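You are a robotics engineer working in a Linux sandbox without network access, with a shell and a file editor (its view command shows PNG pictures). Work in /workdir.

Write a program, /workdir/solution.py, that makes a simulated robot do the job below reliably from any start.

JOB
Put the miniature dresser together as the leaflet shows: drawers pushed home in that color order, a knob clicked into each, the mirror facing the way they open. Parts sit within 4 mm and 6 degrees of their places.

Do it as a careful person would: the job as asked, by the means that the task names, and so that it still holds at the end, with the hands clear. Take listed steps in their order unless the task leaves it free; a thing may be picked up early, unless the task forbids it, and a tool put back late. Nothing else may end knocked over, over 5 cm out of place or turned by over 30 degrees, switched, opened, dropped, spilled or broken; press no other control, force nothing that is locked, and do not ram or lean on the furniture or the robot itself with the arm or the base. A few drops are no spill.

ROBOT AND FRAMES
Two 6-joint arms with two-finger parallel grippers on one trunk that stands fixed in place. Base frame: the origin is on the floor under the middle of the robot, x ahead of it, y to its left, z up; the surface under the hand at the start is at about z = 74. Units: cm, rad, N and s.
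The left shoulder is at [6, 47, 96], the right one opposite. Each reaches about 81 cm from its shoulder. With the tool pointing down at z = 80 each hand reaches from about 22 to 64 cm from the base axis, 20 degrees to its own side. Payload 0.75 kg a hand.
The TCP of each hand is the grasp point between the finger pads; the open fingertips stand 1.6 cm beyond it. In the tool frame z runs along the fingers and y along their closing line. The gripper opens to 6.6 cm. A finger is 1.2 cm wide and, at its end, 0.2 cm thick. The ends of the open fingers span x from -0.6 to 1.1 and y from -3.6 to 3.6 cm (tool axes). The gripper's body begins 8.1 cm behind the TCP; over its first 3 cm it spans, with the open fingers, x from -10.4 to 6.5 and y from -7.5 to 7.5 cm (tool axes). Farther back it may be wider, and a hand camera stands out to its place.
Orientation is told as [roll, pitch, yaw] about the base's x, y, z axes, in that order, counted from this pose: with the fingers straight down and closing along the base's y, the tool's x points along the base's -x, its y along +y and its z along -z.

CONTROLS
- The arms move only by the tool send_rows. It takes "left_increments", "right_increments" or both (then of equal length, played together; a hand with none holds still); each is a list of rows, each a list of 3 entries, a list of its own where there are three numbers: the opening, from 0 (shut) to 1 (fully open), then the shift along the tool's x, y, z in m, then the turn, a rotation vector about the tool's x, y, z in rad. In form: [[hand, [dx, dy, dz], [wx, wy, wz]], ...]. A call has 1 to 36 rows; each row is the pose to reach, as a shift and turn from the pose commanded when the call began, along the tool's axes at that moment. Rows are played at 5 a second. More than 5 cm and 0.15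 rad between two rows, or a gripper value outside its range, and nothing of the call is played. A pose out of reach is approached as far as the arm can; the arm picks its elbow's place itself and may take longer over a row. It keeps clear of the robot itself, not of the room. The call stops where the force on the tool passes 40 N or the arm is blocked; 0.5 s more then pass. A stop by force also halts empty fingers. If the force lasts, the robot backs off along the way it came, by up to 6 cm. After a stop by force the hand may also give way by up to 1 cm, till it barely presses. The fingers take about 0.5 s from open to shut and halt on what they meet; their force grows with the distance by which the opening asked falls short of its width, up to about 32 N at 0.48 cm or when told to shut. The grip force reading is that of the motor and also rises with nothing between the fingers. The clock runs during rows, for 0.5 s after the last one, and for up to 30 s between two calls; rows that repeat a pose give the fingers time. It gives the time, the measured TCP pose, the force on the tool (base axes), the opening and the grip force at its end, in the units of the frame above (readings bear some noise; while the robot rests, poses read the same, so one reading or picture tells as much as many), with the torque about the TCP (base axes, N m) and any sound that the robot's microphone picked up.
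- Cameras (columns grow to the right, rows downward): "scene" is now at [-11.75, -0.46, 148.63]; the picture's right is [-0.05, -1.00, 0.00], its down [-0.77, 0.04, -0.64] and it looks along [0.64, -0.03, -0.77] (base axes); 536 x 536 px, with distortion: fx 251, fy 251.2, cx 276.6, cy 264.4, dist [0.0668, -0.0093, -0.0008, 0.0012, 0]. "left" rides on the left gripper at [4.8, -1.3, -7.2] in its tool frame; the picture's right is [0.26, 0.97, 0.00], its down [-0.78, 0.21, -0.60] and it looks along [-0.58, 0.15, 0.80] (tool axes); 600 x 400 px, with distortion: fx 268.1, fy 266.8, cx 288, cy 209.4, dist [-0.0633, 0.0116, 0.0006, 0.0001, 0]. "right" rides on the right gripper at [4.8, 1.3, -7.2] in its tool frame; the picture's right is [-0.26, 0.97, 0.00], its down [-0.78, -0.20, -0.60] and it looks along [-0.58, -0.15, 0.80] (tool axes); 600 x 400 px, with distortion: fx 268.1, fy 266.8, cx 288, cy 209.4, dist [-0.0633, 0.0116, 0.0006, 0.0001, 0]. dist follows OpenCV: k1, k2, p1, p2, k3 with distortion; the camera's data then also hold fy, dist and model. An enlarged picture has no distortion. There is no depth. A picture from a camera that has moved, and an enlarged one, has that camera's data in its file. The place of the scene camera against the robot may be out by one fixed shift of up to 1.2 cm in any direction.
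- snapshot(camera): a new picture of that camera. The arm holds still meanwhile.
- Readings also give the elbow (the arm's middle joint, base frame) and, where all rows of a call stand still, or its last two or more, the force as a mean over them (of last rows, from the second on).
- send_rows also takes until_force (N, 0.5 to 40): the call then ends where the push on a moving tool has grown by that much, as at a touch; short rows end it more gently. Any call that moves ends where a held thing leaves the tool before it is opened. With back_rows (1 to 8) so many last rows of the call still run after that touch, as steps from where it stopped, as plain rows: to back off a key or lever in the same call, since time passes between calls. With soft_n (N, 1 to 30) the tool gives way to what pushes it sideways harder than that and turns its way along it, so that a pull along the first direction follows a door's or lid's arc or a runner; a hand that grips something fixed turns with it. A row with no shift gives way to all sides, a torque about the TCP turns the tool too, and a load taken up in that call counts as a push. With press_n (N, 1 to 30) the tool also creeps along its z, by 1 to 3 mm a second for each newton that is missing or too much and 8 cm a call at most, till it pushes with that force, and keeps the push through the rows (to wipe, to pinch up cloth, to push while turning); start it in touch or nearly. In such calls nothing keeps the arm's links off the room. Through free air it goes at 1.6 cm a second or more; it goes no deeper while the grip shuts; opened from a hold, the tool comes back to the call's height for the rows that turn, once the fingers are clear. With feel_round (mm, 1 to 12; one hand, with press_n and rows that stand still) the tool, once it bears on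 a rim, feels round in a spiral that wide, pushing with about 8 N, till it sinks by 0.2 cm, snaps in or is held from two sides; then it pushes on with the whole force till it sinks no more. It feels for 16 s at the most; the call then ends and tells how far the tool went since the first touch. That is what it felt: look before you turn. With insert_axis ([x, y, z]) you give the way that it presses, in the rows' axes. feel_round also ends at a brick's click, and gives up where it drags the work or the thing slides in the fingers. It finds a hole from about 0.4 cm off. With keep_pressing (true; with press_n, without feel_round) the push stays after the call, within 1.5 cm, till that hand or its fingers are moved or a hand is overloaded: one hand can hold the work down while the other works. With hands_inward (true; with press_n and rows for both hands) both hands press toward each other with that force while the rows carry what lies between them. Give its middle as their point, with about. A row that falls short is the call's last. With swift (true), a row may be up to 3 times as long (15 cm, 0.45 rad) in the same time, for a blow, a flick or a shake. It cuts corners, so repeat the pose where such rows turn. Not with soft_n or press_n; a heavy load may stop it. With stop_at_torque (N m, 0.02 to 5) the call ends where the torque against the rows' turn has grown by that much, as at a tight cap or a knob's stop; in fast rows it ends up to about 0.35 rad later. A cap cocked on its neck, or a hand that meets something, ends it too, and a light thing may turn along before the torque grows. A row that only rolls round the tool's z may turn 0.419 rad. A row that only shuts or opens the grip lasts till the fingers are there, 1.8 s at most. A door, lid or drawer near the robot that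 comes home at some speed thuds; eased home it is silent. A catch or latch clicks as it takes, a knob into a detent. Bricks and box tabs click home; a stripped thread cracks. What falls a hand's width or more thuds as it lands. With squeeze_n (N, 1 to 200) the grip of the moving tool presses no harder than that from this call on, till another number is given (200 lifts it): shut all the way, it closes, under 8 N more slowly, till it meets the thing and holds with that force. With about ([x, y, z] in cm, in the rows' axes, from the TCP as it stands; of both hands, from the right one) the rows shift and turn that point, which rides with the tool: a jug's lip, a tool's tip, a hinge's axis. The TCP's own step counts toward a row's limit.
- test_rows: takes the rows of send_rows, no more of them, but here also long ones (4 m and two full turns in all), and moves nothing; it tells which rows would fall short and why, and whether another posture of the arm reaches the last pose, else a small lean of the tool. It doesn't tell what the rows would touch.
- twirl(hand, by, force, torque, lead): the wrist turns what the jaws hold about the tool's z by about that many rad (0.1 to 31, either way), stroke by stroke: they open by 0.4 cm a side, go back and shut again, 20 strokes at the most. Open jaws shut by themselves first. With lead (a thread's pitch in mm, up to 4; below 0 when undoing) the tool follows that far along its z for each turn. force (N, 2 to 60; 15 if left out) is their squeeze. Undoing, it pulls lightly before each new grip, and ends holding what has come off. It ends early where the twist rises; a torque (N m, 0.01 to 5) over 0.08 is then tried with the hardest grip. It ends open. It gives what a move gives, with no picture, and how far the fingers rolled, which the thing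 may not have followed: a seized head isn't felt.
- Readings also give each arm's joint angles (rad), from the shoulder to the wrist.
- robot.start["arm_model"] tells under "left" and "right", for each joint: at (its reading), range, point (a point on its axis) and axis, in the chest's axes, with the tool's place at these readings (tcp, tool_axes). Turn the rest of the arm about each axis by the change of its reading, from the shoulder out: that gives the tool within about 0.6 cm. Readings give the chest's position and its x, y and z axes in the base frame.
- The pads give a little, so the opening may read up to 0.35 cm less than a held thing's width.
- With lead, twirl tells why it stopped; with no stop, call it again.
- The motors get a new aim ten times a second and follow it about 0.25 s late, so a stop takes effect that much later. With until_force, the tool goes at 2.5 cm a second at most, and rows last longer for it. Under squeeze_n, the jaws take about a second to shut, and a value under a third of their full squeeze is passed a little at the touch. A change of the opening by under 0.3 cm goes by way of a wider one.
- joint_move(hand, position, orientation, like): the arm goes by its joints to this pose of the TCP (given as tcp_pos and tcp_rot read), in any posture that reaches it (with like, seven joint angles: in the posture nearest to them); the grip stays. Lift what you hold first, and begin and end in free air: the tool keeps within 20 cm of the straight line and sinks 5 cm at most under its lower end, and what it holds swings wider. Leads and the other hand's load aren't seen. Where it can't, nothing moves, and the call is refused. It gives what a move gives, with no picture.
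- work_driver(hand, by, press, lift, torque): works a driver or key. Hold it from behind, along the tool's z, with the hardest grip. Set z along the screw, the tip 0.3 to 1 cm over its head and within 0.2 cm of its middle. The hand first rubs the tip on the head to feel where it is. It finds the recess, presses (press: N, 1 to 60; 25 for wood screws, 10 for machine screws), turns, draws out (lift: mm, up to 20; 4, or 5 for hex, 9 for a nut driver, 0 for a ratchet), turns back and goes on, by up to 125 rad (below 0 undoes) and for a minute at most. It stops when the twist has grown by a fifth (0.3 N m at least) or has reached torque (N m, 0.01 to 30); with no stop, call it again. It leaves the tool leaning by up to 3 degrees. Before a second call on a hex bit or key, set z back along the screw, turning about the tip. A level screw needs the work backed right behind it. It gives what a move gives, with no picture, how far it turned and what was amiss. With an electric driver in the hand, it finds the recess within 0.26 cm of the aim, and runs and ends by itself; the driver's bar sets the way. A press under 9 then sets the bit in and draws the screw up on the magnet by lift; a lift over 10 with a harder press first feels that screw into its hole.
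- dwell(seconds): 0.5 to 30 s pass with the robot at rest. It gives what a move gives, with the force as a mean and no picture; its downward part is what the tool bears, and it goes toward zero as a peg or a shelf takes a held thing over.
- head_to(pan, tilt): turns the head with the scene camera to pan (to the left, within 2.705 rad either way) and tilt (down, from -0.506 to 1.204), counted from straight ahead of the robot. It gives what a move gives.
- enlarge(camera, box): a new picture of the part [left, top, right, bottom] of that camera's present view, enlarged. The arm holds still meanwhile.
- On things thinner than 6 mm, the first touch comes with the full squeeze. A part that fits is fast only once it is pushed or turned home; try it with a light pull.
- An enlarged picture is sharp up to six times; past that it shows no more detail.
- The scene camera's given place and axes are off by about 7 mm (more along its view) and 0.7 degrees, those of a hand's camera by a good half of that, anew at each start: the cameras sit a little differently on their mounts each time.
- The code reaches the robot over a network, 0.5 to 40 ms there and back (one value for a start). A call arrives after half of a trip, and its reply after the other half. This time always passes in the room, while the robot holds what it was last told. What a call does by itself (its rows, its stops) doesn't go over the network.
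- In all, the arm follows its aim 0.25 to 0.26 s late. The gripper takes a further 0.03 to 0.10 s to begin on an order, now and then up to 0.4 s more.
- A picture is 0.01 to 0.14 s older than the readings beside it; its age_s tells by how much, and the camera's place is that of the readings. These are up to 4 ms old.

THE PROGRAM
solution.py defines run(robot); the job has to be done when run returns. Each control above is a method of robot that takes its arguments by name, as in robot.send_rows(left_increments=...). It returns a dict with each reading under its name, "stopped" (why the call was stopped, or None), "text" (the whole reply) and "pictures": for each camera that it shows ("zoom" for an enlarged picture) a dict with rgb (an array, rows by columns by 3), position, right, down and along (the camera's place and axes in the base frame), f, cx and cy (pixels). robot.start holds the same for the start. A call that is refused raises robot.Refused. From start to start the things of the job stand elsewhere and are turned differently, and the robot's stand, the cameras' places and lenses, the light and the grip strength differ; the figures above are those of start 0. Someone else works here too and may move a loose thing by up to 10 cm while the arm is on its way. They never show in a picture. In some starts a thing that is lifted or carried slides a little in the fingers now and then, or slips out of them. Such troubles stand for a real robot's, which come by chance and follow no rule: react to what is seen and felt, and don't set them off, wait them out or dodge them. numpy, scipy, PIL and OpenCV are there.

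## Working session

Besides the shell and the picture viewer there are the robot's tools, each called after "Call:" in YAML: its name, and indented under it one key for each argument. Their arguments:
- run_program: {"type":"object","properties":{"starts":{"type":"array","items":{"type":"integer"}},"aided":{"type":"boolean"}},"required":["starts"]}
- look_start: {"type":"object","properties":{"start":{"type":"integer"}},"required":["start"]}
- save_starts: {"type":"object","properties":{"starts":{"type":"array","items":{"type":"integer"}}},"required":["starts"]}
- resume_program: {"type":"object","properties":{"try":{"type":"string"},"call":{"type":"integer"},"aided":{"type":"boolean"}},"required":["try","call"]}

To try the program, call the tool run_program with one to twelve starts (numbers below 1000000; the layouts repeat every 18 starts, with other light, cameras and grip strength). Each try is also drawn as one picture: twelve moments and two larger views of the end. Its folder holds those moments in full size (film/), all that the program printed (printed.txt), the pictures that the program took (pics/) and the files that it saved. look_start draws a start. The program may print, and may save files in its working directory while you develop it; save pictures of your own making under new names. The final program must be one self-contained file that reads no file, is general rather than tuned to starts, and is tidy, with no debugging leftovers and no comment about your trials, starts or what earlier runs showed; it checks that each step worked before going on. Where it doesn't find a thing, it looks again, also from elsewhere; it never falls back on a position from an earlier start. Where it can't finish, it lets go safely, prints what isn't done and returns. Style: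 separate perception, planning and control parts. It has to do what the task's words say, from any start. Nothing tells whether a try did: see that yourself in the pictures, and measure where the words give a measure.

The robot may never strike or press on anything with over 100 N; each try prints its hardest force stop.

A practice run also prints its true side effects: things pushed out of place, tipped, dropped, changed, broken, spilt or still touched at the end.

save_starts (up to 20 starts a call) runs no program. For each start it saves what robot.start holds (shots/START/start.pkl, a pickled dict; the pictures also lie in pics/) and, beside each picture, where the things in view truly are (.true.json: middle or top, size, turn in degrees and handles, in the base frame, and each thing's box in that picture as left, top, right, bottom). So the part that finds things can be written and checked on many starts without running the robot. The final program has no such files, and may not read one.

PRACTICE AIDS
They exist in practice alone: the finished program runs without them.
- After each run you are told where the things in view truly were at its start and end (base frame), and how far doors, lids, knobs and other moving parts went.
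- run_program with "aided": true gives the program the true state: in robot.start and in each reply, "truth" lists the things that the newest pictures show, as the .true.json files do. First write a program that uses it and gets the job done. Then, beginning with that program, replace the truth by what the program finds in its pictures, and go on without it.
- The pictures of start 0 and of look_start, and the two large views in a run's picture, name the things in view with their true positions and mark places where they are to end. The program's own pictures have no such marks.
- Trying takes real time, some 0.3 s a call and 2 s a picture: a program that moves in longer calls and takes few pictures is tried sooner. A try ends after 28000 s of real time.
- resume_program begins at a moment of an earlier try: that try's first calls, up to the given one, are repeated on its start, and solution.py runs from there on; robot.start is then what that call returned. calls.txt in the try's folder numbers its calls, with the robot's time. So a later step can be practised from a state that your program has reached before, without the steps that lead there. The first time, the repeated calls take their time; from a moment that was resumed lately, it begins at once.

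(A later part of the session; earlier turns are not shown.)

```bash
cd /workdir; cat src/a_geometry.py src/b_shapes.py
```

```text
import itertools
import math
from functools import partial

import cv2
import numpy as np
from scipy.spatial import ConvexHull
from scipy.spatial.transform import Rotation

# ======================================================================================
# Geometry (centimetres and radians; poses are 4 x 4 matrices in the base frame)
# ======================================================================================

X, Y, Z = np.eye(3)
TABLE = 74.0


def unit(v):
    v = np.asarray(v, float)
    return v / (np.linalg.norm(v, axis=-1, keepdims=True) + 1e-12)


def norm(v):
    return float(np.linalg.norm(v))


def skew(v):
    return np.array([[0, -v[2], v[1]], [v[2], 0, -v[0]], [-v[1], v[0], 0]], float)


def turn(vector):
    """Rotation matrix of a rotation vector."""
    angle = norm(vector)
    if angle < 1e-12:
        return np.eye(3)
    k = skew(np.asarray(vector) / angle)
    return np.eye(3) + math.sin(angle) * k + (1 - math.cos(angle)) * k @ k


def turn_vector(matrix):
    return cv2.Rodrigues(np.ascontiguousarray(matrix[:3, :3], float))[0].ravel()


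def pose(rotation=None, position=(0, 0, 0)):
    matrix = np.eye(4)
    if rotation is not None:
        matrix[:3, :3] = rotation
    matrix[:3, 3] = position
    return matrix


def shift(x=0.0, y=0.0, z=0.0):
    return pose(None, (x, y, z))


def spin(axis, angle):
    return pose(turn(np.asarray(axis) * angle))


def inverse(matrix):
    return pose(matrix[:3, :3].T, -matrix[:3, :3].T @ matrix[:3, 3])


def trued(matrix):
    """The pose with the rounding errors of its rotation taken out."""
    u, _, v = np.linalg.svd(matrix[:3, :3])
    return pose(u @ v, matrix[:3, 3])


def apply(matrix, points):
    return np.asarray(points) @ matrix[:3, :3].T + matrix[:3, 3]


def frame(z_axis, x_hint, position=(0, 0, 0)):
    """Pose with this z axis and an x axis as near to the hint as can be."""
    z_axis = unit(z_axis)
    x_axis = unit(np.asarray(x_hint, float) - z_axis * np.dot(x_hint, z_axis))
    return pose(np.c_[x_axis, np.cross(z_axis, x_axis), z_axis], position)


def moved(matrix, step):
    """The pose shifted by step[:3] and turned about its own origin by step[3:] (base axes)."""
    return pose(turn(step[3:]) @ matrix[:3, :3], matrix[:3, 3] + step[:3])


def difference(target, source):
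    """The step for which moved(source, step) is the target."""
    return np.r_[target[:3, 3] - source[:3, 3], turn_vector(target[:3, :3] @ source[:3, :3].T)]


def gap(a, b):
    """Distance and angle between two poses."""
    step = difference(a, b)
    return norm(step[:3]), norm(step[3:])


def line(start, end, step=1.5, turn_step=0.1):
    """Poses along the straight way from start (left out) to end."""
    delta = difference(end, start)
    count = max(1, math.ceil(max(norm(delta[:3]) / step, norm(delta[3:]) / turn_step)))
    return [moved(start, delta * k / count) for k in range(1, count + 1)]


def heading(vector):
    return math.atan2(vector[1], vector[0])


def wrap(angle):
    return (angle + np.pi) % (2 * np.pi) - np.pi


# ======================================================================================
# Arm kinematics
# ======================================================================================

UPPER_ARM, ELBOW_OFFSET, FOREARM, HAND = math.hypot(6, 30), math.atan2(6, 30), 30.0, 20.0
FLANGE = np.array([[0, 0, 1], [0, 1, 0], [-1, 0, 0]], float)
TOOL_DOWN = np.diag([-1.0, 1.0, -1.0])
JOINT_LOW = np.array([-2.9, -1.7, ELBOW_OFFSET + 0.2, -2.95, 0.2, -2.95])
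JOINT_HIGH = np.array([2.9, 1.15, 2.95, 2.95, 2.1, 2.95])


def axis_turns(axis, angles):
    """Rotation matrices about a base axis (0, 1 or 2) for an array of angles."""
    cos, sin = np.cos(angles), np.sin(angles)
    i, j = (axis + 1) % 3, (axis + 2) % 3
    out = np.zeros(np.shape(angles) + (3, 3))
    out[..., axis, axis] = 1
    out[..., i, i], out[..., j, j], out[..., i, j], out[..., j, i] = cos, cos, -sin, sin
    return out


class Kinematics:
    """Closed-form kinematics of one arm. All methods take single postures or arrays of them."""

    def __init__(self, side, chest):
        self.side = side
        self.sign = 1.0 if side == "right" else -1.0
        self.shoulder = np.asarray(chest, float) + (6.0, -47.0 * self.sign, 0.0)

    def from_reading(self, angles):
        s = self.sign
        return np.asarray(angles, float)[[0, 1, 3, 4, 5, 6]] * (s, 1, 1, s, 1, s)

    def to_reading(self, q):
        s = self.sign
        return np.insert(q * (s, 1, 1, s, 1, s), 2, 0.0)

    def links(self, q):
        """Elbow point, wrist point, tool pose and the six joint axes."""
        q = np.asarray(q, float)
        waist = axis_turns(2, q[..., 0])
        elbow = self.shoulder + waist @ axis_turns(1, q[..., 1]) @ (6.0, 0.0, 30.0)
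        forearm = waist @ axis_turns(1, q[..., 1] + q[..., 2] - np.pi / 2)
        wrist = elbow + FOREARM * forearm[..., 0]
        rolled = forearm @ axis_turns(0, q[..., 3])
        hand = rolled @ axis_turns(1, q[..., 4]) @ axis_turns(0, q[..., 5])
        tool = np.zeros(q.shape[:-1] + (4, 4))
        tool[..., :3, :3], tool[..., :3, 3], tool[..., 3, 3] = hand @ FLANGE, wrist + HAND * hand[..., 0], 1
        axes = np.stack([waist[..., 2], waist[..., 1], waist[..., 1], forearm[..., 0], rolled[..., 1], hand[..., 0]], -2)
        return elbow, wrist, tool, axes

    def tool(self, q):
        return self.links(q)[2]

    def jacobian(self, q):
        elbow, wrist, tool, axes = self.links(q)
        pivots = np.array([self.shoulder, self.shoulder, elbow, wrist, wrist, wrist])
        return np.c_[np.cross(axes, tool[:3, 3] - pivots), axes].T

    def solve(self, tool):
        """Joint angles for tool poses (elbow up, wrist bent forward) and whether they are within reach."""
        tool = np.asarray(tool, float)
        wrist = tool[..., :3, 3] - HAND * tool[..., :3, 2] - self.shoulder
        out, up = np.hypot(wrist[..., 0], wrist[..., 1]), wrist[..., 2]
        cos = (out ** 2 + up ** 2 - UPPER_ARM ** 2 - FOREARM ** 2) / (2 * UPPER_ARM * FOREARM)
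        bend = np.arccos(np.clip(cos, -1, 1))
        lean = np.arctan2(out, up) - np.arctan2(FOREARM * np.sin(bend), UPPER_ARM + FOREARM * np.cos(bend))
        waist = np.arctan2(wrist[..., 1], wrist[..., 0])
        forearm = axis_turns(2, waist) @ axis_turns(1, lean + bend - np.pi / 2)
        m = np.swapaxes(forearm, -1, -2) @ tool[..., :3, :3] @ FLANGE.T
        q = np.stack([waist, lean - ELBOW_OFFSET, bend + ELBOW_OFFSET, np.arctan2(m[..., 1, 0], -m[..., 2, 0]),
                      np.arccos(np.clip(m[..., 0, 0], -1, 1)), np.arctan2(m[..., 0, 1], m[..., 0, 2])], -1)
        return q, ((q > JOINT_LOW) & (q < JOINT_HIGH)).all(-1)


# ======================================================================================
# Shapes of the parts
# ======================================================================================

UNKNOWN, BENCH, MAHOGANY, OAK, COPPER, CREAM, GREEN, TEAL, BLUE, ROBOT, HOLE, GLASS, STEEL = range(13)


class Piece:
    """A convex solid swept between two outlines, with its face planes and its edges."""

    def __init__(self, lower, upper, material, round_sides=False, rims=(True, True)):
        lower, upper = np.asarray(lower, float), np.asarray(upper, float)
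        self.material, self.points = material, np.vstack([lower, upper])
        self.centre = self.points.mean(0)
        self.radius = np.linalg.norm(self.points - self.centre, axis=1).max()
        after, above = np.roll(lower, -1, 0), np.roll(upper, -1, 0)
        cap = np.cross(lower - lower.mean(0), after - lower.mean(0)).sum(0)
        normals = unit(np.vstack([np.cross(above - lower, upper - after), cap, cap]))
        anchors = np.vstack([(lower + after + upper + above) / 4, lower.mean(0), upper.mean(0)])
        normals *= np.sign(((anchors - self.centre) * normals).sum(1))[:, None]
        self.normals, self.offsets = normals, (normals * anchors).sum(1)
        sides, count = normals[:-2], len(lower)
        before = np.roll(sides, 1, 0)
        smooth = (sides * before).sum(1) > (0.0 if round_sides else 0.85)
        edges = [(lower, upper, sides, before, smooth)]
        for ring, following, normal, sharp in ((lower, after, normals[-2], rims[0]), (upper, above, normals[-1], rims[1])):
            if sharp:
                edges.append((ring, following, sides, np.tile(normal, (count, 1)), np.zeros(count, bool)))
        self.edges = [np.concatenate(column) for column in zip(*edges)]


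def prism(outline, axis, low, high, material, **options):
    """An outline in the two other axes (in rising order), drawn out along an axis."""
    outline = np.asarray(outline, float)
    return Piece(np.insert(outline, axis, low, 1), np.insert(outline, axis, high, 1), material, **options)


def block(xs, ys, zs, material):
    return prism([(xs[0], ys[0]), (xs[1], ys[0]), (xs[1], ys[1]), (xs[0], ys[1])], 2, zs[0], zs[1], material)


def ellipse(a, b, centre=(0, 0), count=16):
    angles = (np.arange(count) + 0.5) * 2 * np.pi / count
    return np.c_[np.cos(angles) * a, np.sin(angles) * b] + centre


def rounded(half_x, half_y, radius, centre=(0, 0), steps=3):
    corners = [(1, 1), (-1, 1), (-1, -1), (1, -1)]
    return np.array([(sx * (half_x - radius) + radius * math.cos(a), sy * (half_y - radius) + radius * math.sin(a))
                     for k, (sx, sy) in enumerate(corners)
                     for a in (k + np.arange(steps + 1) / steps) * np.pi / 2]) + centre


def lathe(profile, material, centre=(0, 0), count=16):
    """A turned solid about a vertical axis; the profile lists (height, radius)."""
    rings = [np.insert(ellipse(r, r, centre, count), 2, z, 1) for z, r in profile]
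    return [Piece(rings[k], rings[k + 1], material, round_sides=True)
            for k in range(len(rings) - 1) if profile[k + 1][0] > profile[k][0]]


def mark(outline, axis, level, outward, material=HOLE):
    """A hole or an inlay, drawn as a film on a face."""
    return prism(outline, axis, level - 0.01 * outward, level + 0.004 * outward, material, round_sides=True, rims=(False, True))


def balance(points, up):
    """The direction, near the given one, that points up when these points have come to rest on a level."""
    planes, centre = ConvexHull(points).equations, (points.min(0) + points.max(0)) / 2
    for _ in range(2):
        up = -planes[(planes[:, :3] @ up / (planes[:, :3] @ centre + planes[:, 3])).argmax(), :3]
    return up


class Shape:
    """The pieces that a camera sees, and the boxes (low corner, high corner) that a hand must keep off.

    A stance is a way of resting on the bench: the shape's own direction that then points up, and the
    angle after which it looks the same again when it is turned on the spot. The usual stances come first.
    `fitted` are points of other parts that the shape may rest on as well.
    """

    def __init__(self, name, pieces, boxes=None, stances=(), usual=1, paints=None, fitted=np.empty((0, 3))):
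        self.name, self.pieces, self.usual = name, pieces, usual
        self.paints = paints or (pieces[0].material,)
        self.points = np.vstack([piece.points for piece in pieces])
        self.low, self.high = self.points.min(0), self.points.max(0)
        self.centre, self.radius = (self.low + self.high) / 2, norm(self.high - self.low) / 2
        outer = np.vstack([self.points, fitted])
        self.hull = outer[ConvexHull(outer).vertices]
        self.stances = [(balance(self.hull, np.asarray(up, float)), period) for up, period in stances]
        self.boxes = np.array([(self.low, self.high)] if boxes is None else boxes, float)
        self.edges = [np.concatenate(column) for column in zip(*(piece.edges for piece in pieces))]


# The carcass stands on its origin; x runs across it, y toward its back.
WALL_IN, WALL_OUT, FRONT, BACK, FLOOR, CROWN = 5.42, 6.3, -4.75, 4.27, 4.28, 22.58
GROOVES, GROOVE_WIDTH = (8.8, 13.5, 18.2), 0.62
BAYS = (6.4, 11.13, 15.83, 20.5)
DOWELS = [(x, y) for x in (-5.86, 5.86) for y in (-2.85, 2.85)]
DEPTH = 8.9
BOSS_Y, BOSS_TOP, PLATE = 1.15, 2.4, 0.79
PEG, TAB = 0.79, 1.2
COLOUR_ORDER = (("cream", CREAM), ("green", GREEN), ("teal", TEAL), ("blue", BLUE))


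def carcass_shape(**options):
    pieces = [prism(rounded(6.68, 5.08, 0.3, steps=1), 2, 3.56, FLOOR, MAHOGANY),
              block((-WALL_OUT, WALL_OUT), (BACK, BACK + 0.5), (FLOOR, CROWN), OAK)]
    cuts = [FLOOR] + [z + way * GROOVE_WIDTH / 2 for z in GROOVES for way in (-1, 1)] + [CROWN]
    leg = [(0, 0.6), (0.37, 0.75), (0.79, 0.5), (2.16, 0.91), (2.88, 0.63), (3.56, 0.89)]
    for side in (-1, 1):
        pieces.append(block((side * 5.83, side * WALL_OUT), (FRONT, BACK), (FLOOR, CROWN), MAHOGANY))
        pieces += [block((side * WALL_IN, side * 5.83), (FRONT, BACK), cuts[k:k + 2], MAHOGANY) for k in (0, 2, 4, 6)]
        for y in (-4.16, 4.16):
            pieces += lathe(leg, MAHOGANY, (side * 5.6, y), 10)
    for spot in DOWELS:
        pieces += lathe([(CROWN, 0.31), (CROWN + 0.4, 0.31), (CROWN + 0.77, 0.14)], OAK, spot, 10)
    return Shape("carcass", pieces, [((-6.7, -5.1, 0), (6.7, 5.1, FLOOR)), ((-WALL_OUT, BACK, FLOOR), (WALL_OUT, BACK + 0.5, CROWN)),
                                     ((-WALL_OUT, FRONT, FLOOR), (-WALL_IN, BACK, CROWN + 0.5)),
                                     ((WALL_IN, FRONT, FLOOR), (WALL_OUT, BACK, CROWN + 0.5))],
                 stances=[(up, 360) for up in (Z, -Y, X, -X, Y)], paints=(MAHOGANY, OAK), **options)


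def drawer_shape(name, paint):
    """The origin is the middle of the front; the axes are those of the carcass."""
    end = DEPTH - 0.15
    pieces = [block((-5.3, 5.3), (0, 0.9), (-2, 2), paint), mark(ellipse(0.33, 0.33, count=12), 1, 0, -1),
              block((-5.2, 5.2), (0.9, end), (-1.99, -1.65), OAK), block((-5.2, 5.2), (end - 0.3, end), (-1.65, 1.7), paint),
              block((-4, 4), (end, DEPTH), (-1, 1), paint)]
    pieces += [block((side * 5.2, side * 4.9), (0.9, end), (-1.65, 1.7), paint) for side in (-1, 1)]
    boxes = [((-5.3, 0, -2), (5.3, 0.9, 2)), ((-5.2, 0, -2), (5.2, DEPTH, -1.65)), ((-5.2, end - 0.3, -2), (5.2, DEPTH, 1.7)),
             ((-5.2, 0, -2), (-4.9, DEPTH, 1.7)), ((4.9, 0, -2), (5.2, DEPTH, 1.7))]
    return Shape(name, pieces, boxes, stances=[(up, 360) for up in (-Y, Z, -Z, X, -X, Y)])


def top_shape():
    pieces = [prism(rounded(7, 5.45, 0.5), 2, 0, PLATE, MAHOGANY),
              prism(rounded(3.48, 1.15, 0.45, (0, BOSS_Y)), 2, PLATE, BOSS_TOP, MAHOGANY),
              mark(rounded(1.67, 0.32, 0.3, (0, BOSS_Y)), 2, BOSS_TOP, 1)]
    pieces += [mark(ellipse(0.34, 0.34, spot, 12), 2, level, way) for spot in DOWELS for level, way in ((PLATE, 1), (0, -1))]
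    return Shape("top", pieces, [((-7, -5.45, 0), (7, 5.45, PLATE)), ((-3.5, BOSS_Y - 1.15, PLATE), (3.5, BOSS_Y + 1.15, BOSS_TOP))],
                 stances=[(Z, 360), ((0, -0.3, -1), 360), (-Z, 360)])


def mirror_shape():
    """The origin is the end of the tab; the glass faces -y."""
    centre = (0, 4.63)
    return Shape("mirror", [prism(ellipse(2.9, 3.47, centre, 32), 1, -0.355, 0.355, COPPER),
                            mark(ellipse(2.29, 2.83, centre, 32), 1, -0.355, -1, GLASS),
                            block((-2, 2), (-0.355, 0.355), (TAB, 2.0), COPPER), block((-1.5, 1.5), (-0.2, 0.2), (0, TAB), COPPER)],
                 stances=[(-Y, 360), (Y, 360)], usual=2)


def knob_shape():
    """The origin is where the peg meets the flange."""
    return Shape("knob", lathe([(-PEG, 0.195), (0.1 - PEG, 0.297), (0, 0.297)], STEEL, count=12)
                 + lathe([(0, 0.65), (0.2, 0.65), (0.41, 0.4), (0.71, 0.4), (0.91, 0.856), (1.72, 0.856), (1.97, 0.61)], COPPER, count=20),
                 stances=[(Z, 0), (-Z, 0), ((1, 0, -0.1), 360)], usual=3, paints=(COPPER,))


# Where the parts belong: in the carcass's frame, and for a knob in its drawer's.
SHELF_SEATS = [shift(0, BACK - DEPTH / 2, z) for z in GROOVES]
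DRAWER_SEATS = [shift(0, BACK - DEPTH, z) for z in reversed(BAYS)]
TOP_SEAT, MIRROR_SEAT, KNOB_SEAT = shift(z=CROWN), shift(0, BOSS_Y, CROWN + BOSS_TOP - TAB), spin(X, np.pi / 2)

HOLDER_HOLES, HOLDER_HEIGHT = [(x, y) for x in (-2.5, 2.5) for y in (-2.5, 2.5)], 1.2
RACK_SLOTS, RACK_HEIGHT = (-8.88, -2.88, 3.12, 9.12), 1.6
SILL_BEHIND_RACK, SILL_HEIGHT = 14.6, 11.0

CARCASS, TOP, MIRROR, KNOB = carcass_shape(), top_shape(), mirror_shape(), knob_shape()
TOPPED = carcass_shape(fitted=apply(TOP_SEAT, TOP.hull))
DRAWERS = [drawer_shape(name, paint) for name, paint in COLOUR_ORDER]
SHELF = Shape("shelf", [prism(rounded(5.75, DEPTH / 2, 0.23, steps=1), 2, -0.25, 0.25, OAK)], stances=[(Z, 180)])
RACK = Shape("rack", [block((-10.47, 10.47), (-6.6, 6.6), (0, RACK_HEIGHT), OAK)], stances=[(Z, 360)])
HOLDER = Shape("holder", [block((-4.19, 4.19), (-4.19, 4.19), (0, HOLDER_HEIGHT), OAK)]
               + [mark(ellipse(0.34, 0.34, spot, 12), 2, HOLDER_HEIGHT, 1) for spot in HOLDER_HOLES], stances=[(Z, 90)])
WORKTOP = Shape("bench", [block((16, 70), (-90, 90), (-3, 0), BENCH)], [((16, -120, -10), (90, 120, 0))])
# The window sill has its origin on the bench under its lip; leaflets lean on it, left of the rack.
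SILL = Shape("sill", [block((0, 16), (-100, 22), (SILL_HEIGHT - 1.2, SILL_HEIGHT), UNKNOWN)],
             [((0, -120, SILL_HEIGHT - 1.2), (30, 120, SILL_HEIGHT)), ((2, -120, 0), (30, 120, SILL_HEIGHT)),
              ((0, 11, SILL_HEIGHT), (30, 120, 20)), ((1.5, 11, 20), (30, 120, 30)), ((3.5, 11, 30), (30, 120, 41))])

# The hand, in the tool frame. A finger's sections are (z, lowest x, highest x, inner y, outer y).
FINGER_SECTIONS = np.array([(1.59, -0.18, 0.85, 0.0, 0.1), (-2.68, -1.65, 1.67, 0.4, 2.1), (-5.5, -2.65, 2.43, 0.68, 2.74), (-8.1, -2.2, 2.4, 0.7, 2.8)])
PINCH = np.array([0.33, 0.0, 1.6])


def finger_shape(side):
    rings = [[(a, side * i, z), (b, side * i, z), (b, side * o, z), (a, side * o, z)] for z, a, b, i, o in FINGER_SECTIONS]
    return Shape("finger", [Piece(rings[k], rings[k + 1], ROBOT) for k in range(len(rings) - 1)])


FINGERS = {side: finger_shape(side) for side in (-1, 1)}
PALM = Shape("palm", [prism([(-1.8, -7.7), (1.8, -7.7), (3.2, 0), (1.8, 7.7), (-1.8, 7.7), (-3.2, 0)], 2, -11.2, -8.1, ROBOT),
                      block((-3, 3), (-3, 3), (-21, -11.2), ROBOT), block((-10.6, -3), (-2.6, 2.6), (-16, -10), ROBOT)])
LENS = Shape("lens", [block((-1.3, 1.3), (-1.3, 3.0), (-2.4, -0.3), ROBOT)])
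LIMB = Shape("limb", [block((-3.5, 3.5), (-3.5, 3.5), (-3, 33), ROBOT)])
```

```bash
cd /workdir; cat src/c_vision.py
```

```text
# ======================================================================================
# Perception: fitting shapes to pictures
# ======================================================================================

class Frame:
    """A node in the tree of poses. It may carry a shape, and may be uncertain."""

    def __init__(self, local, parent=None, shape=None, name=None):
        self.local, self.parent, self.shape = np.array(local, float), parent, shape
        self.name = name or (shape.name if shape else "")

    @property
    def world(self):
        return self.local if self.parent is None else self.parent.world @ self.local

    def put(self, world):
        self.local = trued(world if self.parent is None else inverse(self.parent.world) @ world)

    def attach(self, parent):
        world = self.world
        self.parent = parent
        self.put(world)

    def under(self, other):
        return self is other or (self.parent is not None and self.parent.under(other))

    @property
    def middle(self):
        return apply(self.world, self.shape.centre) if self.shape else self.world[:3, 3]


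class Obstacles:
    """The boxes of some bodies, for measuring distances (which are cut off at FAR)."""

    FAR = 8.0

    def __init__(self, bodies):
        worlds = np.array([body.world for body in bodies for _ in body.shape.boxes]).reshape(-1, 4, 4)
        boxes = np.array([box for body in bodies for box in body.shape.boxes]).reshape(-1, 2, 3)
        self.axes, self.halves = worlds[:, :3, :3], (boxes[:, 1] - boxes[:, 0]) / 2
        self.centres = worlds[:, :3, 3] + np.einsum("bij,bj->bi", self.axes, boxes.mean(1))
        self.spans = np.einsum("bij,bj->bi", np.abs(self.axes), self.halves) + self.FAR

    def distance(self, points):
        flat = points.reshape(-1, 3)
        nearest, low, high = np.full(len(flat), self.FAR), flat.min(0), flat.max(0)
        for k in np.flatnonzero(((self.centres + self.spans > low) & (self.centres - self.spans < high)).all(1)):
            x, y, z = np.abs(self.axes[k].T @ (flat - self.centres[k]).T) - self.halves[k][:, None]
            outside = np.sqrt(np.maximum(x, 0) ** 2 + np.maximum(y, 0) ** 2 + np.maximum(z, 0) ** 2)
            nearest = np.minimum(nearest, outside + np.minimum(np.maximum(np.maximum(x, y), z), 0))
        return nearest.reshape(points.shape[:-1])


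class Freedom:
    """How far a frame may be off: standard deviations along and about given axes (cm, degrees), or a covariance."""

    def __init__(self, node, shifts=0.0, turns=0.0, axes=None, pivot=None, covariance=None):
        self.node, self.prior = node, node.local.copy()
        axes = np.eye(3) if axes is None else axes[:3, :3]
        self.basis = inverse(node.world) @ pose(axes, node.middle if pivot is None else pivot)
        if covariance is None:
            self.root = np.diag(np.r_[np.broadcast_to(shifts, 3), np.radians(np.broadcast_to(turns, 3))])
        else:
            self.root = np.linalg.cholesky(covariance)
        self.value = np.zeros(6)

    def set(self, value):
        self.value = value
        step = self.root @ value
        self.node.local = trued(self.prior @ self.basis @ pose(turn(step[3:]), step[:3]) @ inverse(self.basis))

    def motion(self, points):
        """How points riding on the frame move with each of the six values: (n, 6, 3)."""
        here = self.node.world @ self.basis
        axes = (here[:3, :3] @ turn(-self.root[3:] @ self.value)).T
        out = np.empty((len(points), 6, 3))
        out[:, :3] = axes
        out[:, 3:] = np.cross(axes[None], (points - here[:3, 3])[:, None])
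        return self.root.T @ out


class View:
    """A picture without distortion, and the camera frame that it was taken from."""

    def __init__(self, picture, camera, palette=None):
        self.camera, self.palette = camera, palette
        self.f, self.centre = float(picture["f"]), np.array([picture["cx"], picture["cy"]], float) - 0.5
        rgb = np.asarray(picture["rgb"])
        self.size = np.array(rgb.shape[1::-1])
        if picture.get("dist") is not None:
            lens = np.array([[self.f, 0, self.centre[0]], [0, picture.get("fy", self.f), self.centre[1]], [0, 0, 1]])
            ideal = lens.copy()
            ideal[1, 1] = self.f
            maps = cv2.initUndistortRectifyMap(lens, np.asarray(picture["dist"], float), None, ideal, rgb.shape[1::-1], cv2.CV_32FC1)
            rgb = cv2.remap(rgb, *maps, cv2.INTER_LINEAR, borderMode=cv2.BORDER_REPLICATE)
        self.image = cv2.GaussianBlur(rgb.astype(np.float32), (0, 0), 0.7)
        self.maps = {}

    def project(self, points):
        local = apply(inverse(self.camera.world), points)
        depth = np.maximum(local[..., 2], 0.5)
        return local[..., :2] / depth[..., None] * self.f + self.centre, local[..., 2]

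    def rays(self, pixels):
        pixels = np.atleast_2d(pixels)
        return unit(np.c_[(pixels - self.centre) / self.f, np.ones(len(pixels))]) @ self.camera.world[:3, :3].T

    def on_level(self, pixels, height):
        eye, rays = self.camera.world[:3, 3], self.rays(pixels)
        return eye + rays * ((height - eye[2]) / np.minimum(rays[:, 2], -1e-3))[:, None]

    def inside(self, pixels, margin=3):
        return ((pixels > margin) & (pixels < self.size - 1 - margin)).all(-1)

    def sample(self, pixels):
        flat = np.asarray(pixels, np.float32).reshape(len(pixels), -1, 2)
        out = cv2.remap(self.image, flat, None, cv2.INTER_LINEAR, borderMode=cv2.BORDER_REPLICATE)
        return out.reshape(np.shape(pixels)[:-1] + (3,))

    def small(self, stride):
        if stride not in self.maps:
            width, height = self.size // stride
            self.maps[stride] = cv2.resize(self.image[:height * stride, :width * stride], (width, height), interpolation=cv2.INTER_AREA)
        return self.maps[stride]

    def edge_map(self, stride, bearing):
        """Coarse map of the edges whose normal points along one of eight bearings."""
        if (stride, "edge", 0) not in self.maps:
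            image = self.small(stride)
            level = cv2.blur(image.mean(2), (3, 3))[..., None] + 12
            layers = np.dstack([image / 1.0, unit(image + 6).astype(np.float32)])
            gain = np.dstack([1 / level] * 3 + [np.full_like(level, 2.0)] * 3)
            gx, gy = (np.dstack([cv2.Sobel(layers[..., k:k + 3], cv2.CV_32F, a, b) for k in (0, 3)]) * gain / 4 for a, b in ((1, 0), (0, 1)))
            xx, yy, xy = (gx * gx).sum(2), (gy * gy).sum(2), (gx * gy).sum(2)
            size = np.sqrt(xx + yy)
            strength = size ** 2 / (size ** 2 + 0.25 ** 2)
            for k in range(8):
                angle = k * np.pi / 4
                aligned = ((xx - yy) * math.cos(angle) + 2 * xy * math.sin(angle)) / (xx + yy + 1e-9)
                self.maps[stride, "edge", k] = cv2.GaussianBlur(strength * np.maximum(aligned, 0) ** 2, (0, 0), 0.7)
        return self.maps[stride, "edge", bearing]

    def material_map(self, stride, material):
        if (stride, material) not in self.maps:
            self.maps[stride, material] = self.palette.likeness(self.small(stride), material).astype(np.float32)
        return self.maps[stride, material]


def cast(eye, rays, bodies):
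    """First hit of each ray: distance, index of the body (-1 for none), material and surface normal."""
    count = len(rays)
    distance, owner = np.full(count, 1e4), np.full(count, -1)
    material, normal = np.zeros(count, int), np.zeros((count, 3))

    def near(start, ways, centre, radius):
        to_centre = centre - start
        along = ways @ to_centre
        return np.flatnonzero((to_centre @ to_centre - along * along < radius * radius) & (along > -radius))

    for index, body in enumerate(bodies):
        world, shape = body.world, body.shape
        chosen = near(eye, rays, apply(world, shape.centre), shape.radius)
        if not len(chosen):
            continue
        start, ways = (eye - world[:3, 3]) @ world[:3, :3], rays[chosen] @ world[:3, :3]
        for piece in shape.pieces:
            some = near(start, ways, piece.centre, piece.radius)
            if not len(some):
                continue
            slope = ways[some] @ piece.normals.T
            crossing = (piece.offsets - piece.normals @ start) / np.where(slope == 0, 1e-12, slope)
            entries = np.where(slope < 0, crossing, -1e9)
            face, entry = entries.argmax(1), entries.max(1)
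            hit = (entry < np.where(slope >= 0, crossing, 1e9).min(1)) & (entry > 0) & (entry < distance[chosen[some]])
            ids = chosen[some[hit]]
            distance[ids], owner[ids], material[ids] = entry[hit], index, piece.material
            normal[ids] = piece.normals[face[hit]] @ world[:3, :3].T
    return distance, owner, material, normal


def lit(colours):
    """How much can be told from pixels of these colours: little where they are nearly black."""
    return np.clip((colours.max(-1) - 12) / 16, 0.2, 1)


class Outline:
    """The edges of one body that a view should show, as short strokes with the materials on their sides."""

    def __init__(self, view, body, scenery, budget=220, margin=4):
        self.view, self.body = view, body
        world, eye = body.world, view.camera.world[:3, 3]
        start, end, normal_a, normal_b, smooth = body.shape.edges
        to_eye = apply(inverse(world), eye) - start
        front_a, front_b = (to_eye * normal_a).sum(1) > 0, (to_eye * normal_b).sum(1) > 0
        ids = np.flatnonzero(np.where(smooth, front_a != front_b, front_a | front_b))
        (a, depth_a), (b, depth_b) = view.project(apply(world, start[ids])), view.project(apply(world, end[ids]))
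        length = np.minimum(np.linalg.norm(b - a, axis=1), 2000) * (np.minimum(depth_a, depth_b) > 1)
        spacing = float(np.clip(length.sum() / (3 * budget), 7, 22))
        counts = np.where(length > 1, np.ceil(length / spacing), 0).astype(int)
        edge = np.repeat(np.arange(len(ids)), counts)
        share = (np.arange(len(edge)) - np.repeat(np.cumsum(counts) - counts, counts) + 0.5) / counts[edge]
        self.edge, self.share = ids[edge], share
        self.points = start[self.edge] + share[:, None] * (end - start)[self.edge]
        self.pixels = view.project(apply(world, self.points))[0]
        self.across = unit((b - a)[edge][:, ::-1] * (1, -1))
        self.length = (length / np.maximum(counts, 1))[edge]
        self.weight = np.minimum(self.length / 8, 1)
        self.sides = np.zeros((len(edge), 2), int)
        self.own = np.zeros((len(edge), 2), bool)
        self.keep(view.inside(self.pixels, margin))
        if len(self.edge):
            self.sort_out([body] + [other for other in scenery if other is not body], eye)

    def keep(self, mask):
        for name in ("edge", "share", "points", "pixels", "across", "length", "weight", "sides", "own"):
            setattr(self, name, getattr(self, name)[mask])

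    def sort_out(self, bodies, eye):
        """Drop hidden strokes and those with the same surface on both sides."""
        count = len(self.edge)
        pixels = np.vstack([self.pixels, self.pixels - 1.5 * self.across, self.pixels + 1.5 * self.across])
        rays = self.view.rays(pixels)
        distance, owner, material, normal = (np.reshape(v, (3, count) + v.shape[1:]) for v in cast(eye, rays, bodies))
        spots = eye + rays.reshape(3, count, 3) * distance[..., None]
        reach = np.linalg.norm(apply(self.body.world, self.points) - eye, axis=1)
        step = np.abs(((spots[2] - spots[1]) * normal[1]).sum(1))
        contrast = np.select([material[1] != material[2], (normal[1] * normal[2]).sum(1) < 0.88, step > 0.2], [1.0, 0.6, 0.4], 0.0)
        self.weight, self.sides, self.own = self.weight * contrast, material[1:].T, owner[1:].T == 0
        robot_sides = int(self.body.shape.paints == (ROBOT,))
        self.keep((distance[0] > reach - 0.06) & self.own.any(1) & (contrast > 0) & ((self.sides == ROBOT).sum(1) == robot_sides))

    def measure(self, reach):
        """Find the edges in the picture within reach (pixels) across each stroke."""
        steps = np.arange(-reach - 4, reach + 5)
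        along = self.across[:, ::-1] * (1, -1) * np.minimum(self.length, 14)[:, None]
        grid = (self.pixels[:, None, None] + along[:, None, None] * np.linspace(-0.4, 0.4, 5)[None, :, None, None]
                + self.across[:, None, None] * steps[None, None, :, None])
        profile = self.view.sample(grid).mean(1)
        slope = profile[:, 2:] - profile[:, :-2]
        size = np.linalg.norm(slope, axis=2)
        left, middle, right = size[:, 2:-4], size[:, 3:-3], size[:, 4:-2]
        before, after = profile[:, 2:-6], profile[:, 6:-2]
        level = (before + after).mean(2) / 2 + 12
        self.lit = lit(profile[:, reach:reach + 9].max(1))
        tint = np.linalg.norm(unit(before + 6) - unit(after + 6), axis=2)
        contrast = middle / level + 1.5 * tint
        strength = np.where((middle >= left) & (middle > right) & (middle > 1.5), contrast / (contrast + 0.15), 0)
        if self.view.palette is not None:
            for side, colours in enumerate((before, after)):
                likeness = self.view.palette.likeness(colours, self.sides[:, side, None], 2.5)
                floor = np.where(self.own[:, side], 0.15, 0.5)[:, None]
                strength = strength * (floor + (1 - floor) * likeness)
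        best = np.argsort(-strength, axis=1)[:, :max(3, min(10, reach // 2))]
        rows = np.arange(len(best))[:, None]
        bend = np.minimum((left - 2 * middle + right)[rows, best], -1e-6)
        self.found = best - reach + np.clip(0.5 * (left - right)[rows, best] / bend, -0.5, 0.5)
        self.strength = strength[rows, best]

    def flow(self, freedoms):
        """Pixel motion of each stroke with each value of the freedoms: (n, 6 per freedom, 2)."""
        points, camera = apply(self.body.world, self.points), self.view.camera.world
        local = apply(inverse(camera), points)
        out = np.zeros((len(points), 6 * len(freedoms), 2))
        for k, freedom in enumerate(freedoms):
            sign = int(self.body.under(freedom.node)) - int(self.view.camera.under(freedom.node))
            if sign:
                motion = freedom.motion(points) @ camera[:3, :3] * sign
                out[:, 6 * k:6 * k + 6] = (motion[..., :2] - motion[..., 2:] * (local[:, :2] / local[:, 2:])[:, None]) \
                    * (self.view.f / local[:, 2])[:, None, None]
        return out


def sweep(outlines, reach, stride, count=1):
    """The best pixel shifts, within reach, of outlines in one view: a list of (score, shift)."""
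    view, span = outlines[0].view, int(reach / stride) + 1
    total, weight_sum = np.zeros((2 * span + 1, 2 * span + 1), np.float32), 0.0
    padded = {}

    def window(key, pixel):
        if key not in padded:
            layer = view.edge_map(stride, key[1]) if isinstance(key, tuple) else view.material_map(stride, key)
            padded[key] = np.pad(layer, span + 8, constant_values=0.2)
        column, row = (np.floor((pixel + 0.5) / stride).astype(int) + 8)
        return padded[key][row:row + 2 * span + 1, column:column + 2 * span + 1]

    for o in outlines:
        bearings = np.rint(np.arctan2(o.across[:, 1], o.across[:, 0]) * 8 / np.pi).astype(int) % 8
        for pixel, across, weight, sides, own, bearing in zip(o.pixels, o.across, o.weight, o.sides, o.own, bearings):
            layer = window(("edge", bearing), pixel)
            if view.palette is not None:
                for material, mine, way in zip(sides, own, (-1, 1)):
                    offset = across * way * (1 + 0.8 * stride)
                    if mine and material != HOLE:
                        layer = layer + 0.5 * window(material, pixel + offset) / own.sum()
                        if sides[0] != sides[1]:
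                            layer = layer - 0.3 * window(material, pixel - offset) / own.sum()
            total += weight * layer
            weight_sum += weight
    total /= weight_sum
    rows, columns = np.nonzero(total == cv2.dilate(total, np.ones((5, 5), np.uint8)))
    shifts = (np.c_[columns, rows] - span) * stride
    scores = total[rows, columns] - 0.06 * (shifts ** 2).sum(1) / reach ** 2
    return [(float(scores[k]), shifts[k]) for k in np.argsort(-scores)[:count]]


class Fit:
    """Moves the free frames till the outlines of the given bodies lie on the edges in the views."""

    def __init__(self, views, bodies, freedoms, scenery):
        self.views, self.bodies, self.freedoms, self.scenery = views, bodies, freedoms, scenery
        self.outlines, self.covariance = [], np.eye(6 * len(freedoms))

    @property
    def values(self):
        return np.concatenate([freedom.value for freedom in self.freedoms])

    def set(self, values):
        for freedom, value in zip(self.freedoms, values.reshape(-1, 6)):
            freedom.set(value)

    def linearise(self, reach, redraw=True):
        if redraw:
            outlines = (Outline(view, body, self.scenery) for view in self.views for body in self.bodies)
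            self.outlines = [outline for outline in outlines if len(outline.edge) > 3]
        for outline in self.outlines:
            outline.pixels = outline.view.project(apply(outline.body.world, outline.points))[0]
            outline.measure(reach)
        if not self.outlines:
            return False
        self.slopes = np.vstack([np.einsum("ndk,nk->nd", o.flow(self.freedoms), o.across) for o in self.outlines])
        self.found, self.strength, self.weight = (np.concatenate([getattr(o, name) for o in self.outlines])
                                                  for name in ("found", "strength", "weight"))
        return True

    def support(self, steps, blur):
        """How well each edge found suits its stroke after each of these steps: (steps, strokes, edges)."""
        miss = self.found - (steps @ self.slopes.T)[..., None]
        return self.strength * np.exp(-0.5 * np.minimum((miss / blur) ** 2, 50)), miss

    def climb(self, steps, blurs):
        """Expectation and maximisation from each starting step, with ever sharper matching."""
        start = self.values
        for blur in blurs:
            support, miss = self.support(steps, blur)
            support = support ** 2
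            total = support.sum(2)
            pull = (support * miss).sum(2) / (total + 1e-9)
            weight = 0.3 * self.weight * total / (total + 0.04) / blur ** 2
            information = np.einsum("hn,ni,nj->hij", weight, self.slopes, self.slopes, optimize=True) + np.eye(len(start))
            steps = steps + np.linalg.solve(information, ((weight * pull) @ self.slopes - start - steps)[..., None])[..., 0]
        scores = self.support(steps, blurs[-1])[0].max(2) @ self.weight - 0.5 * ((start + steps) ** 2).sum(1)
        best = scores.argmax()
        self.covariance, self.score = np.linalg.inv(information[best]), scores[best]
        return steps[best]

    def search(self, reach, random, tries=1500):
        """One round that tries many steps of up to about reach pixels."""
        if not self.linearise(reach):
            return
        grip = (self.slopes.T * self.weight) @ self.slopes / self.weight.sum()
        spread = np.linalg.inv(np.eye(len(grip)) + grip * (4.0 / reach) ** 2)
        steps = random.standard_normal((tries, len(grip))) @ np.linalg.cholesky(spread).T * random.uniform(0.2, 1.3, (tries, 1))
        blur, grid = max(1.5, reach / 7), np.arange(-reach - 1, reach + 2)
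        table = (self.strength[:, None] * np.exp(-0.5 * ((self.found[:, None] - grid[:, None]) / blur) ** 2)).max(2)
        table[:, [0, -1]] = 0
        cells = np.clip(np.rint(steps @ self.slopes.T).astype(int) + reach + 1, 0, len(grid) - 1)
        scores = table[np.arange(len(table)), cells] @ self.weight - 0.5 * ((self.values + steps) ** 2).sum(1)
        starts = np.vstack([0 * steps[:1], steps[np.argsort(-scores)[:9]]])
        self.set(self.values + self.climb(starts, np.geomspace(blur * 1.3, 1.1, 7)))

    def polish(self, redraw=True):
        if self.linearise(4, redraw):
            self.set(self.values + self.climb(np.zeros((1, 6 * len(self.freedoms))), (1.5, 1.2, 1.0, 0.8, 0.8)))
        return self

    def slide(self, outlines, pixel_shift):
        """Take the likeliest step that moves these outlines by so many pixels."""
        flow = np.concatenate([o.flow(self.freedoms) for o in outlines])
        grip = np.einsum("nik,njk->ij", flow, flow) / len(flow) / 4
        pull = flow.mean(0) @ pixel_shift / 4
        self.set(self.values + np.linalg.solve(grip + np.eye(len(grip)), pull))

    def locate(self, view, reach, stride=3, count=3, reaches=(14, 7)):
        """Sweep one view for the bodies, fit from each likely place and keep the best fit."""
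        outlines = [o for o in (Outline(view, body, self.scenery, 120) for body in self.bodies) if len(o.edge) > 3]
        start, best = self.values, None
        peaks = sweep(outlines, reach, stride, count) if outlines else []
        for score, pixel_shift in peaks:
            if score > 0.75 * peaks[0][0]:
                self.set(start)
                self.slide(outlines, pixel_shift)
                quality = self.run(reaches).match()[0] - 0.003 * (self.values ** 2).sum()
                if best is None or quality > best[0]:
                    best = (quality, self.values, self.outlines, self.covariance)
        if best is not None:
            self.set(best[1])
            self.outlines, self.covariance = best[2:]
        return self

    def solve(self):
        """Fit with as wide a search as the freedoms call for."""
        if self.linearise(4):
            spread = np.percentile(np.linalg.norm(self.slopes, axis=1), 75)
            reach = int(np.clip(2.5 * spread, 5, 26))
            if spread > 12:
                self.locate(self.views[0], 3 * spread, int(np.clip(spread / 5, 3, 8)), 4, (26, 12, 6))
            else:
                self.run((reach, reach // 2) if reach > 9 else (reach,))
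        return self

    def restart(self, count, reaches):
        """Fit from several starting points that the freedoms allow, and keep the best fit."""
        random, results = np.random.default_rng(0), []
        for k in range(count):
            self.set(random.standard_normal(len(self.values)) * (k > 0))
            results.append((self.run(reaches).match()[0] - 0.003 * (self.values ** 2).sum(), self.values))
        self.set(max(results, key=lambda result: result[0])[1])
        return self.run(())

    def run(self, reaches=(16, 8)):
        random = np.random.default_rng(0)
        for reach in reaches:
            self.search(reach, random)
        return self.polish()

    def match(self, body=None, view=None):
        """The share of the expected edges that are seen in place, and how many strokes were looked for."""
        seen = total = 0.0
        for o in self.outlines:
            if body in (None, o.body) and view in (None, o.view):
                miss = o.found - ((o.view.project(apply(o.body.world, o.points))[0] - o.pixels) * o.across).sum(1)[:, None]
                seen += (np.minimum(o.strength / 0.5, 1) * np.exp(-0.5 * (miss / 1.2) ** 2)).max(1) @ (o.weight * o.lit)
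                total += o.weight @ o.lit
        return seen / max(total, 1e-6), total
```

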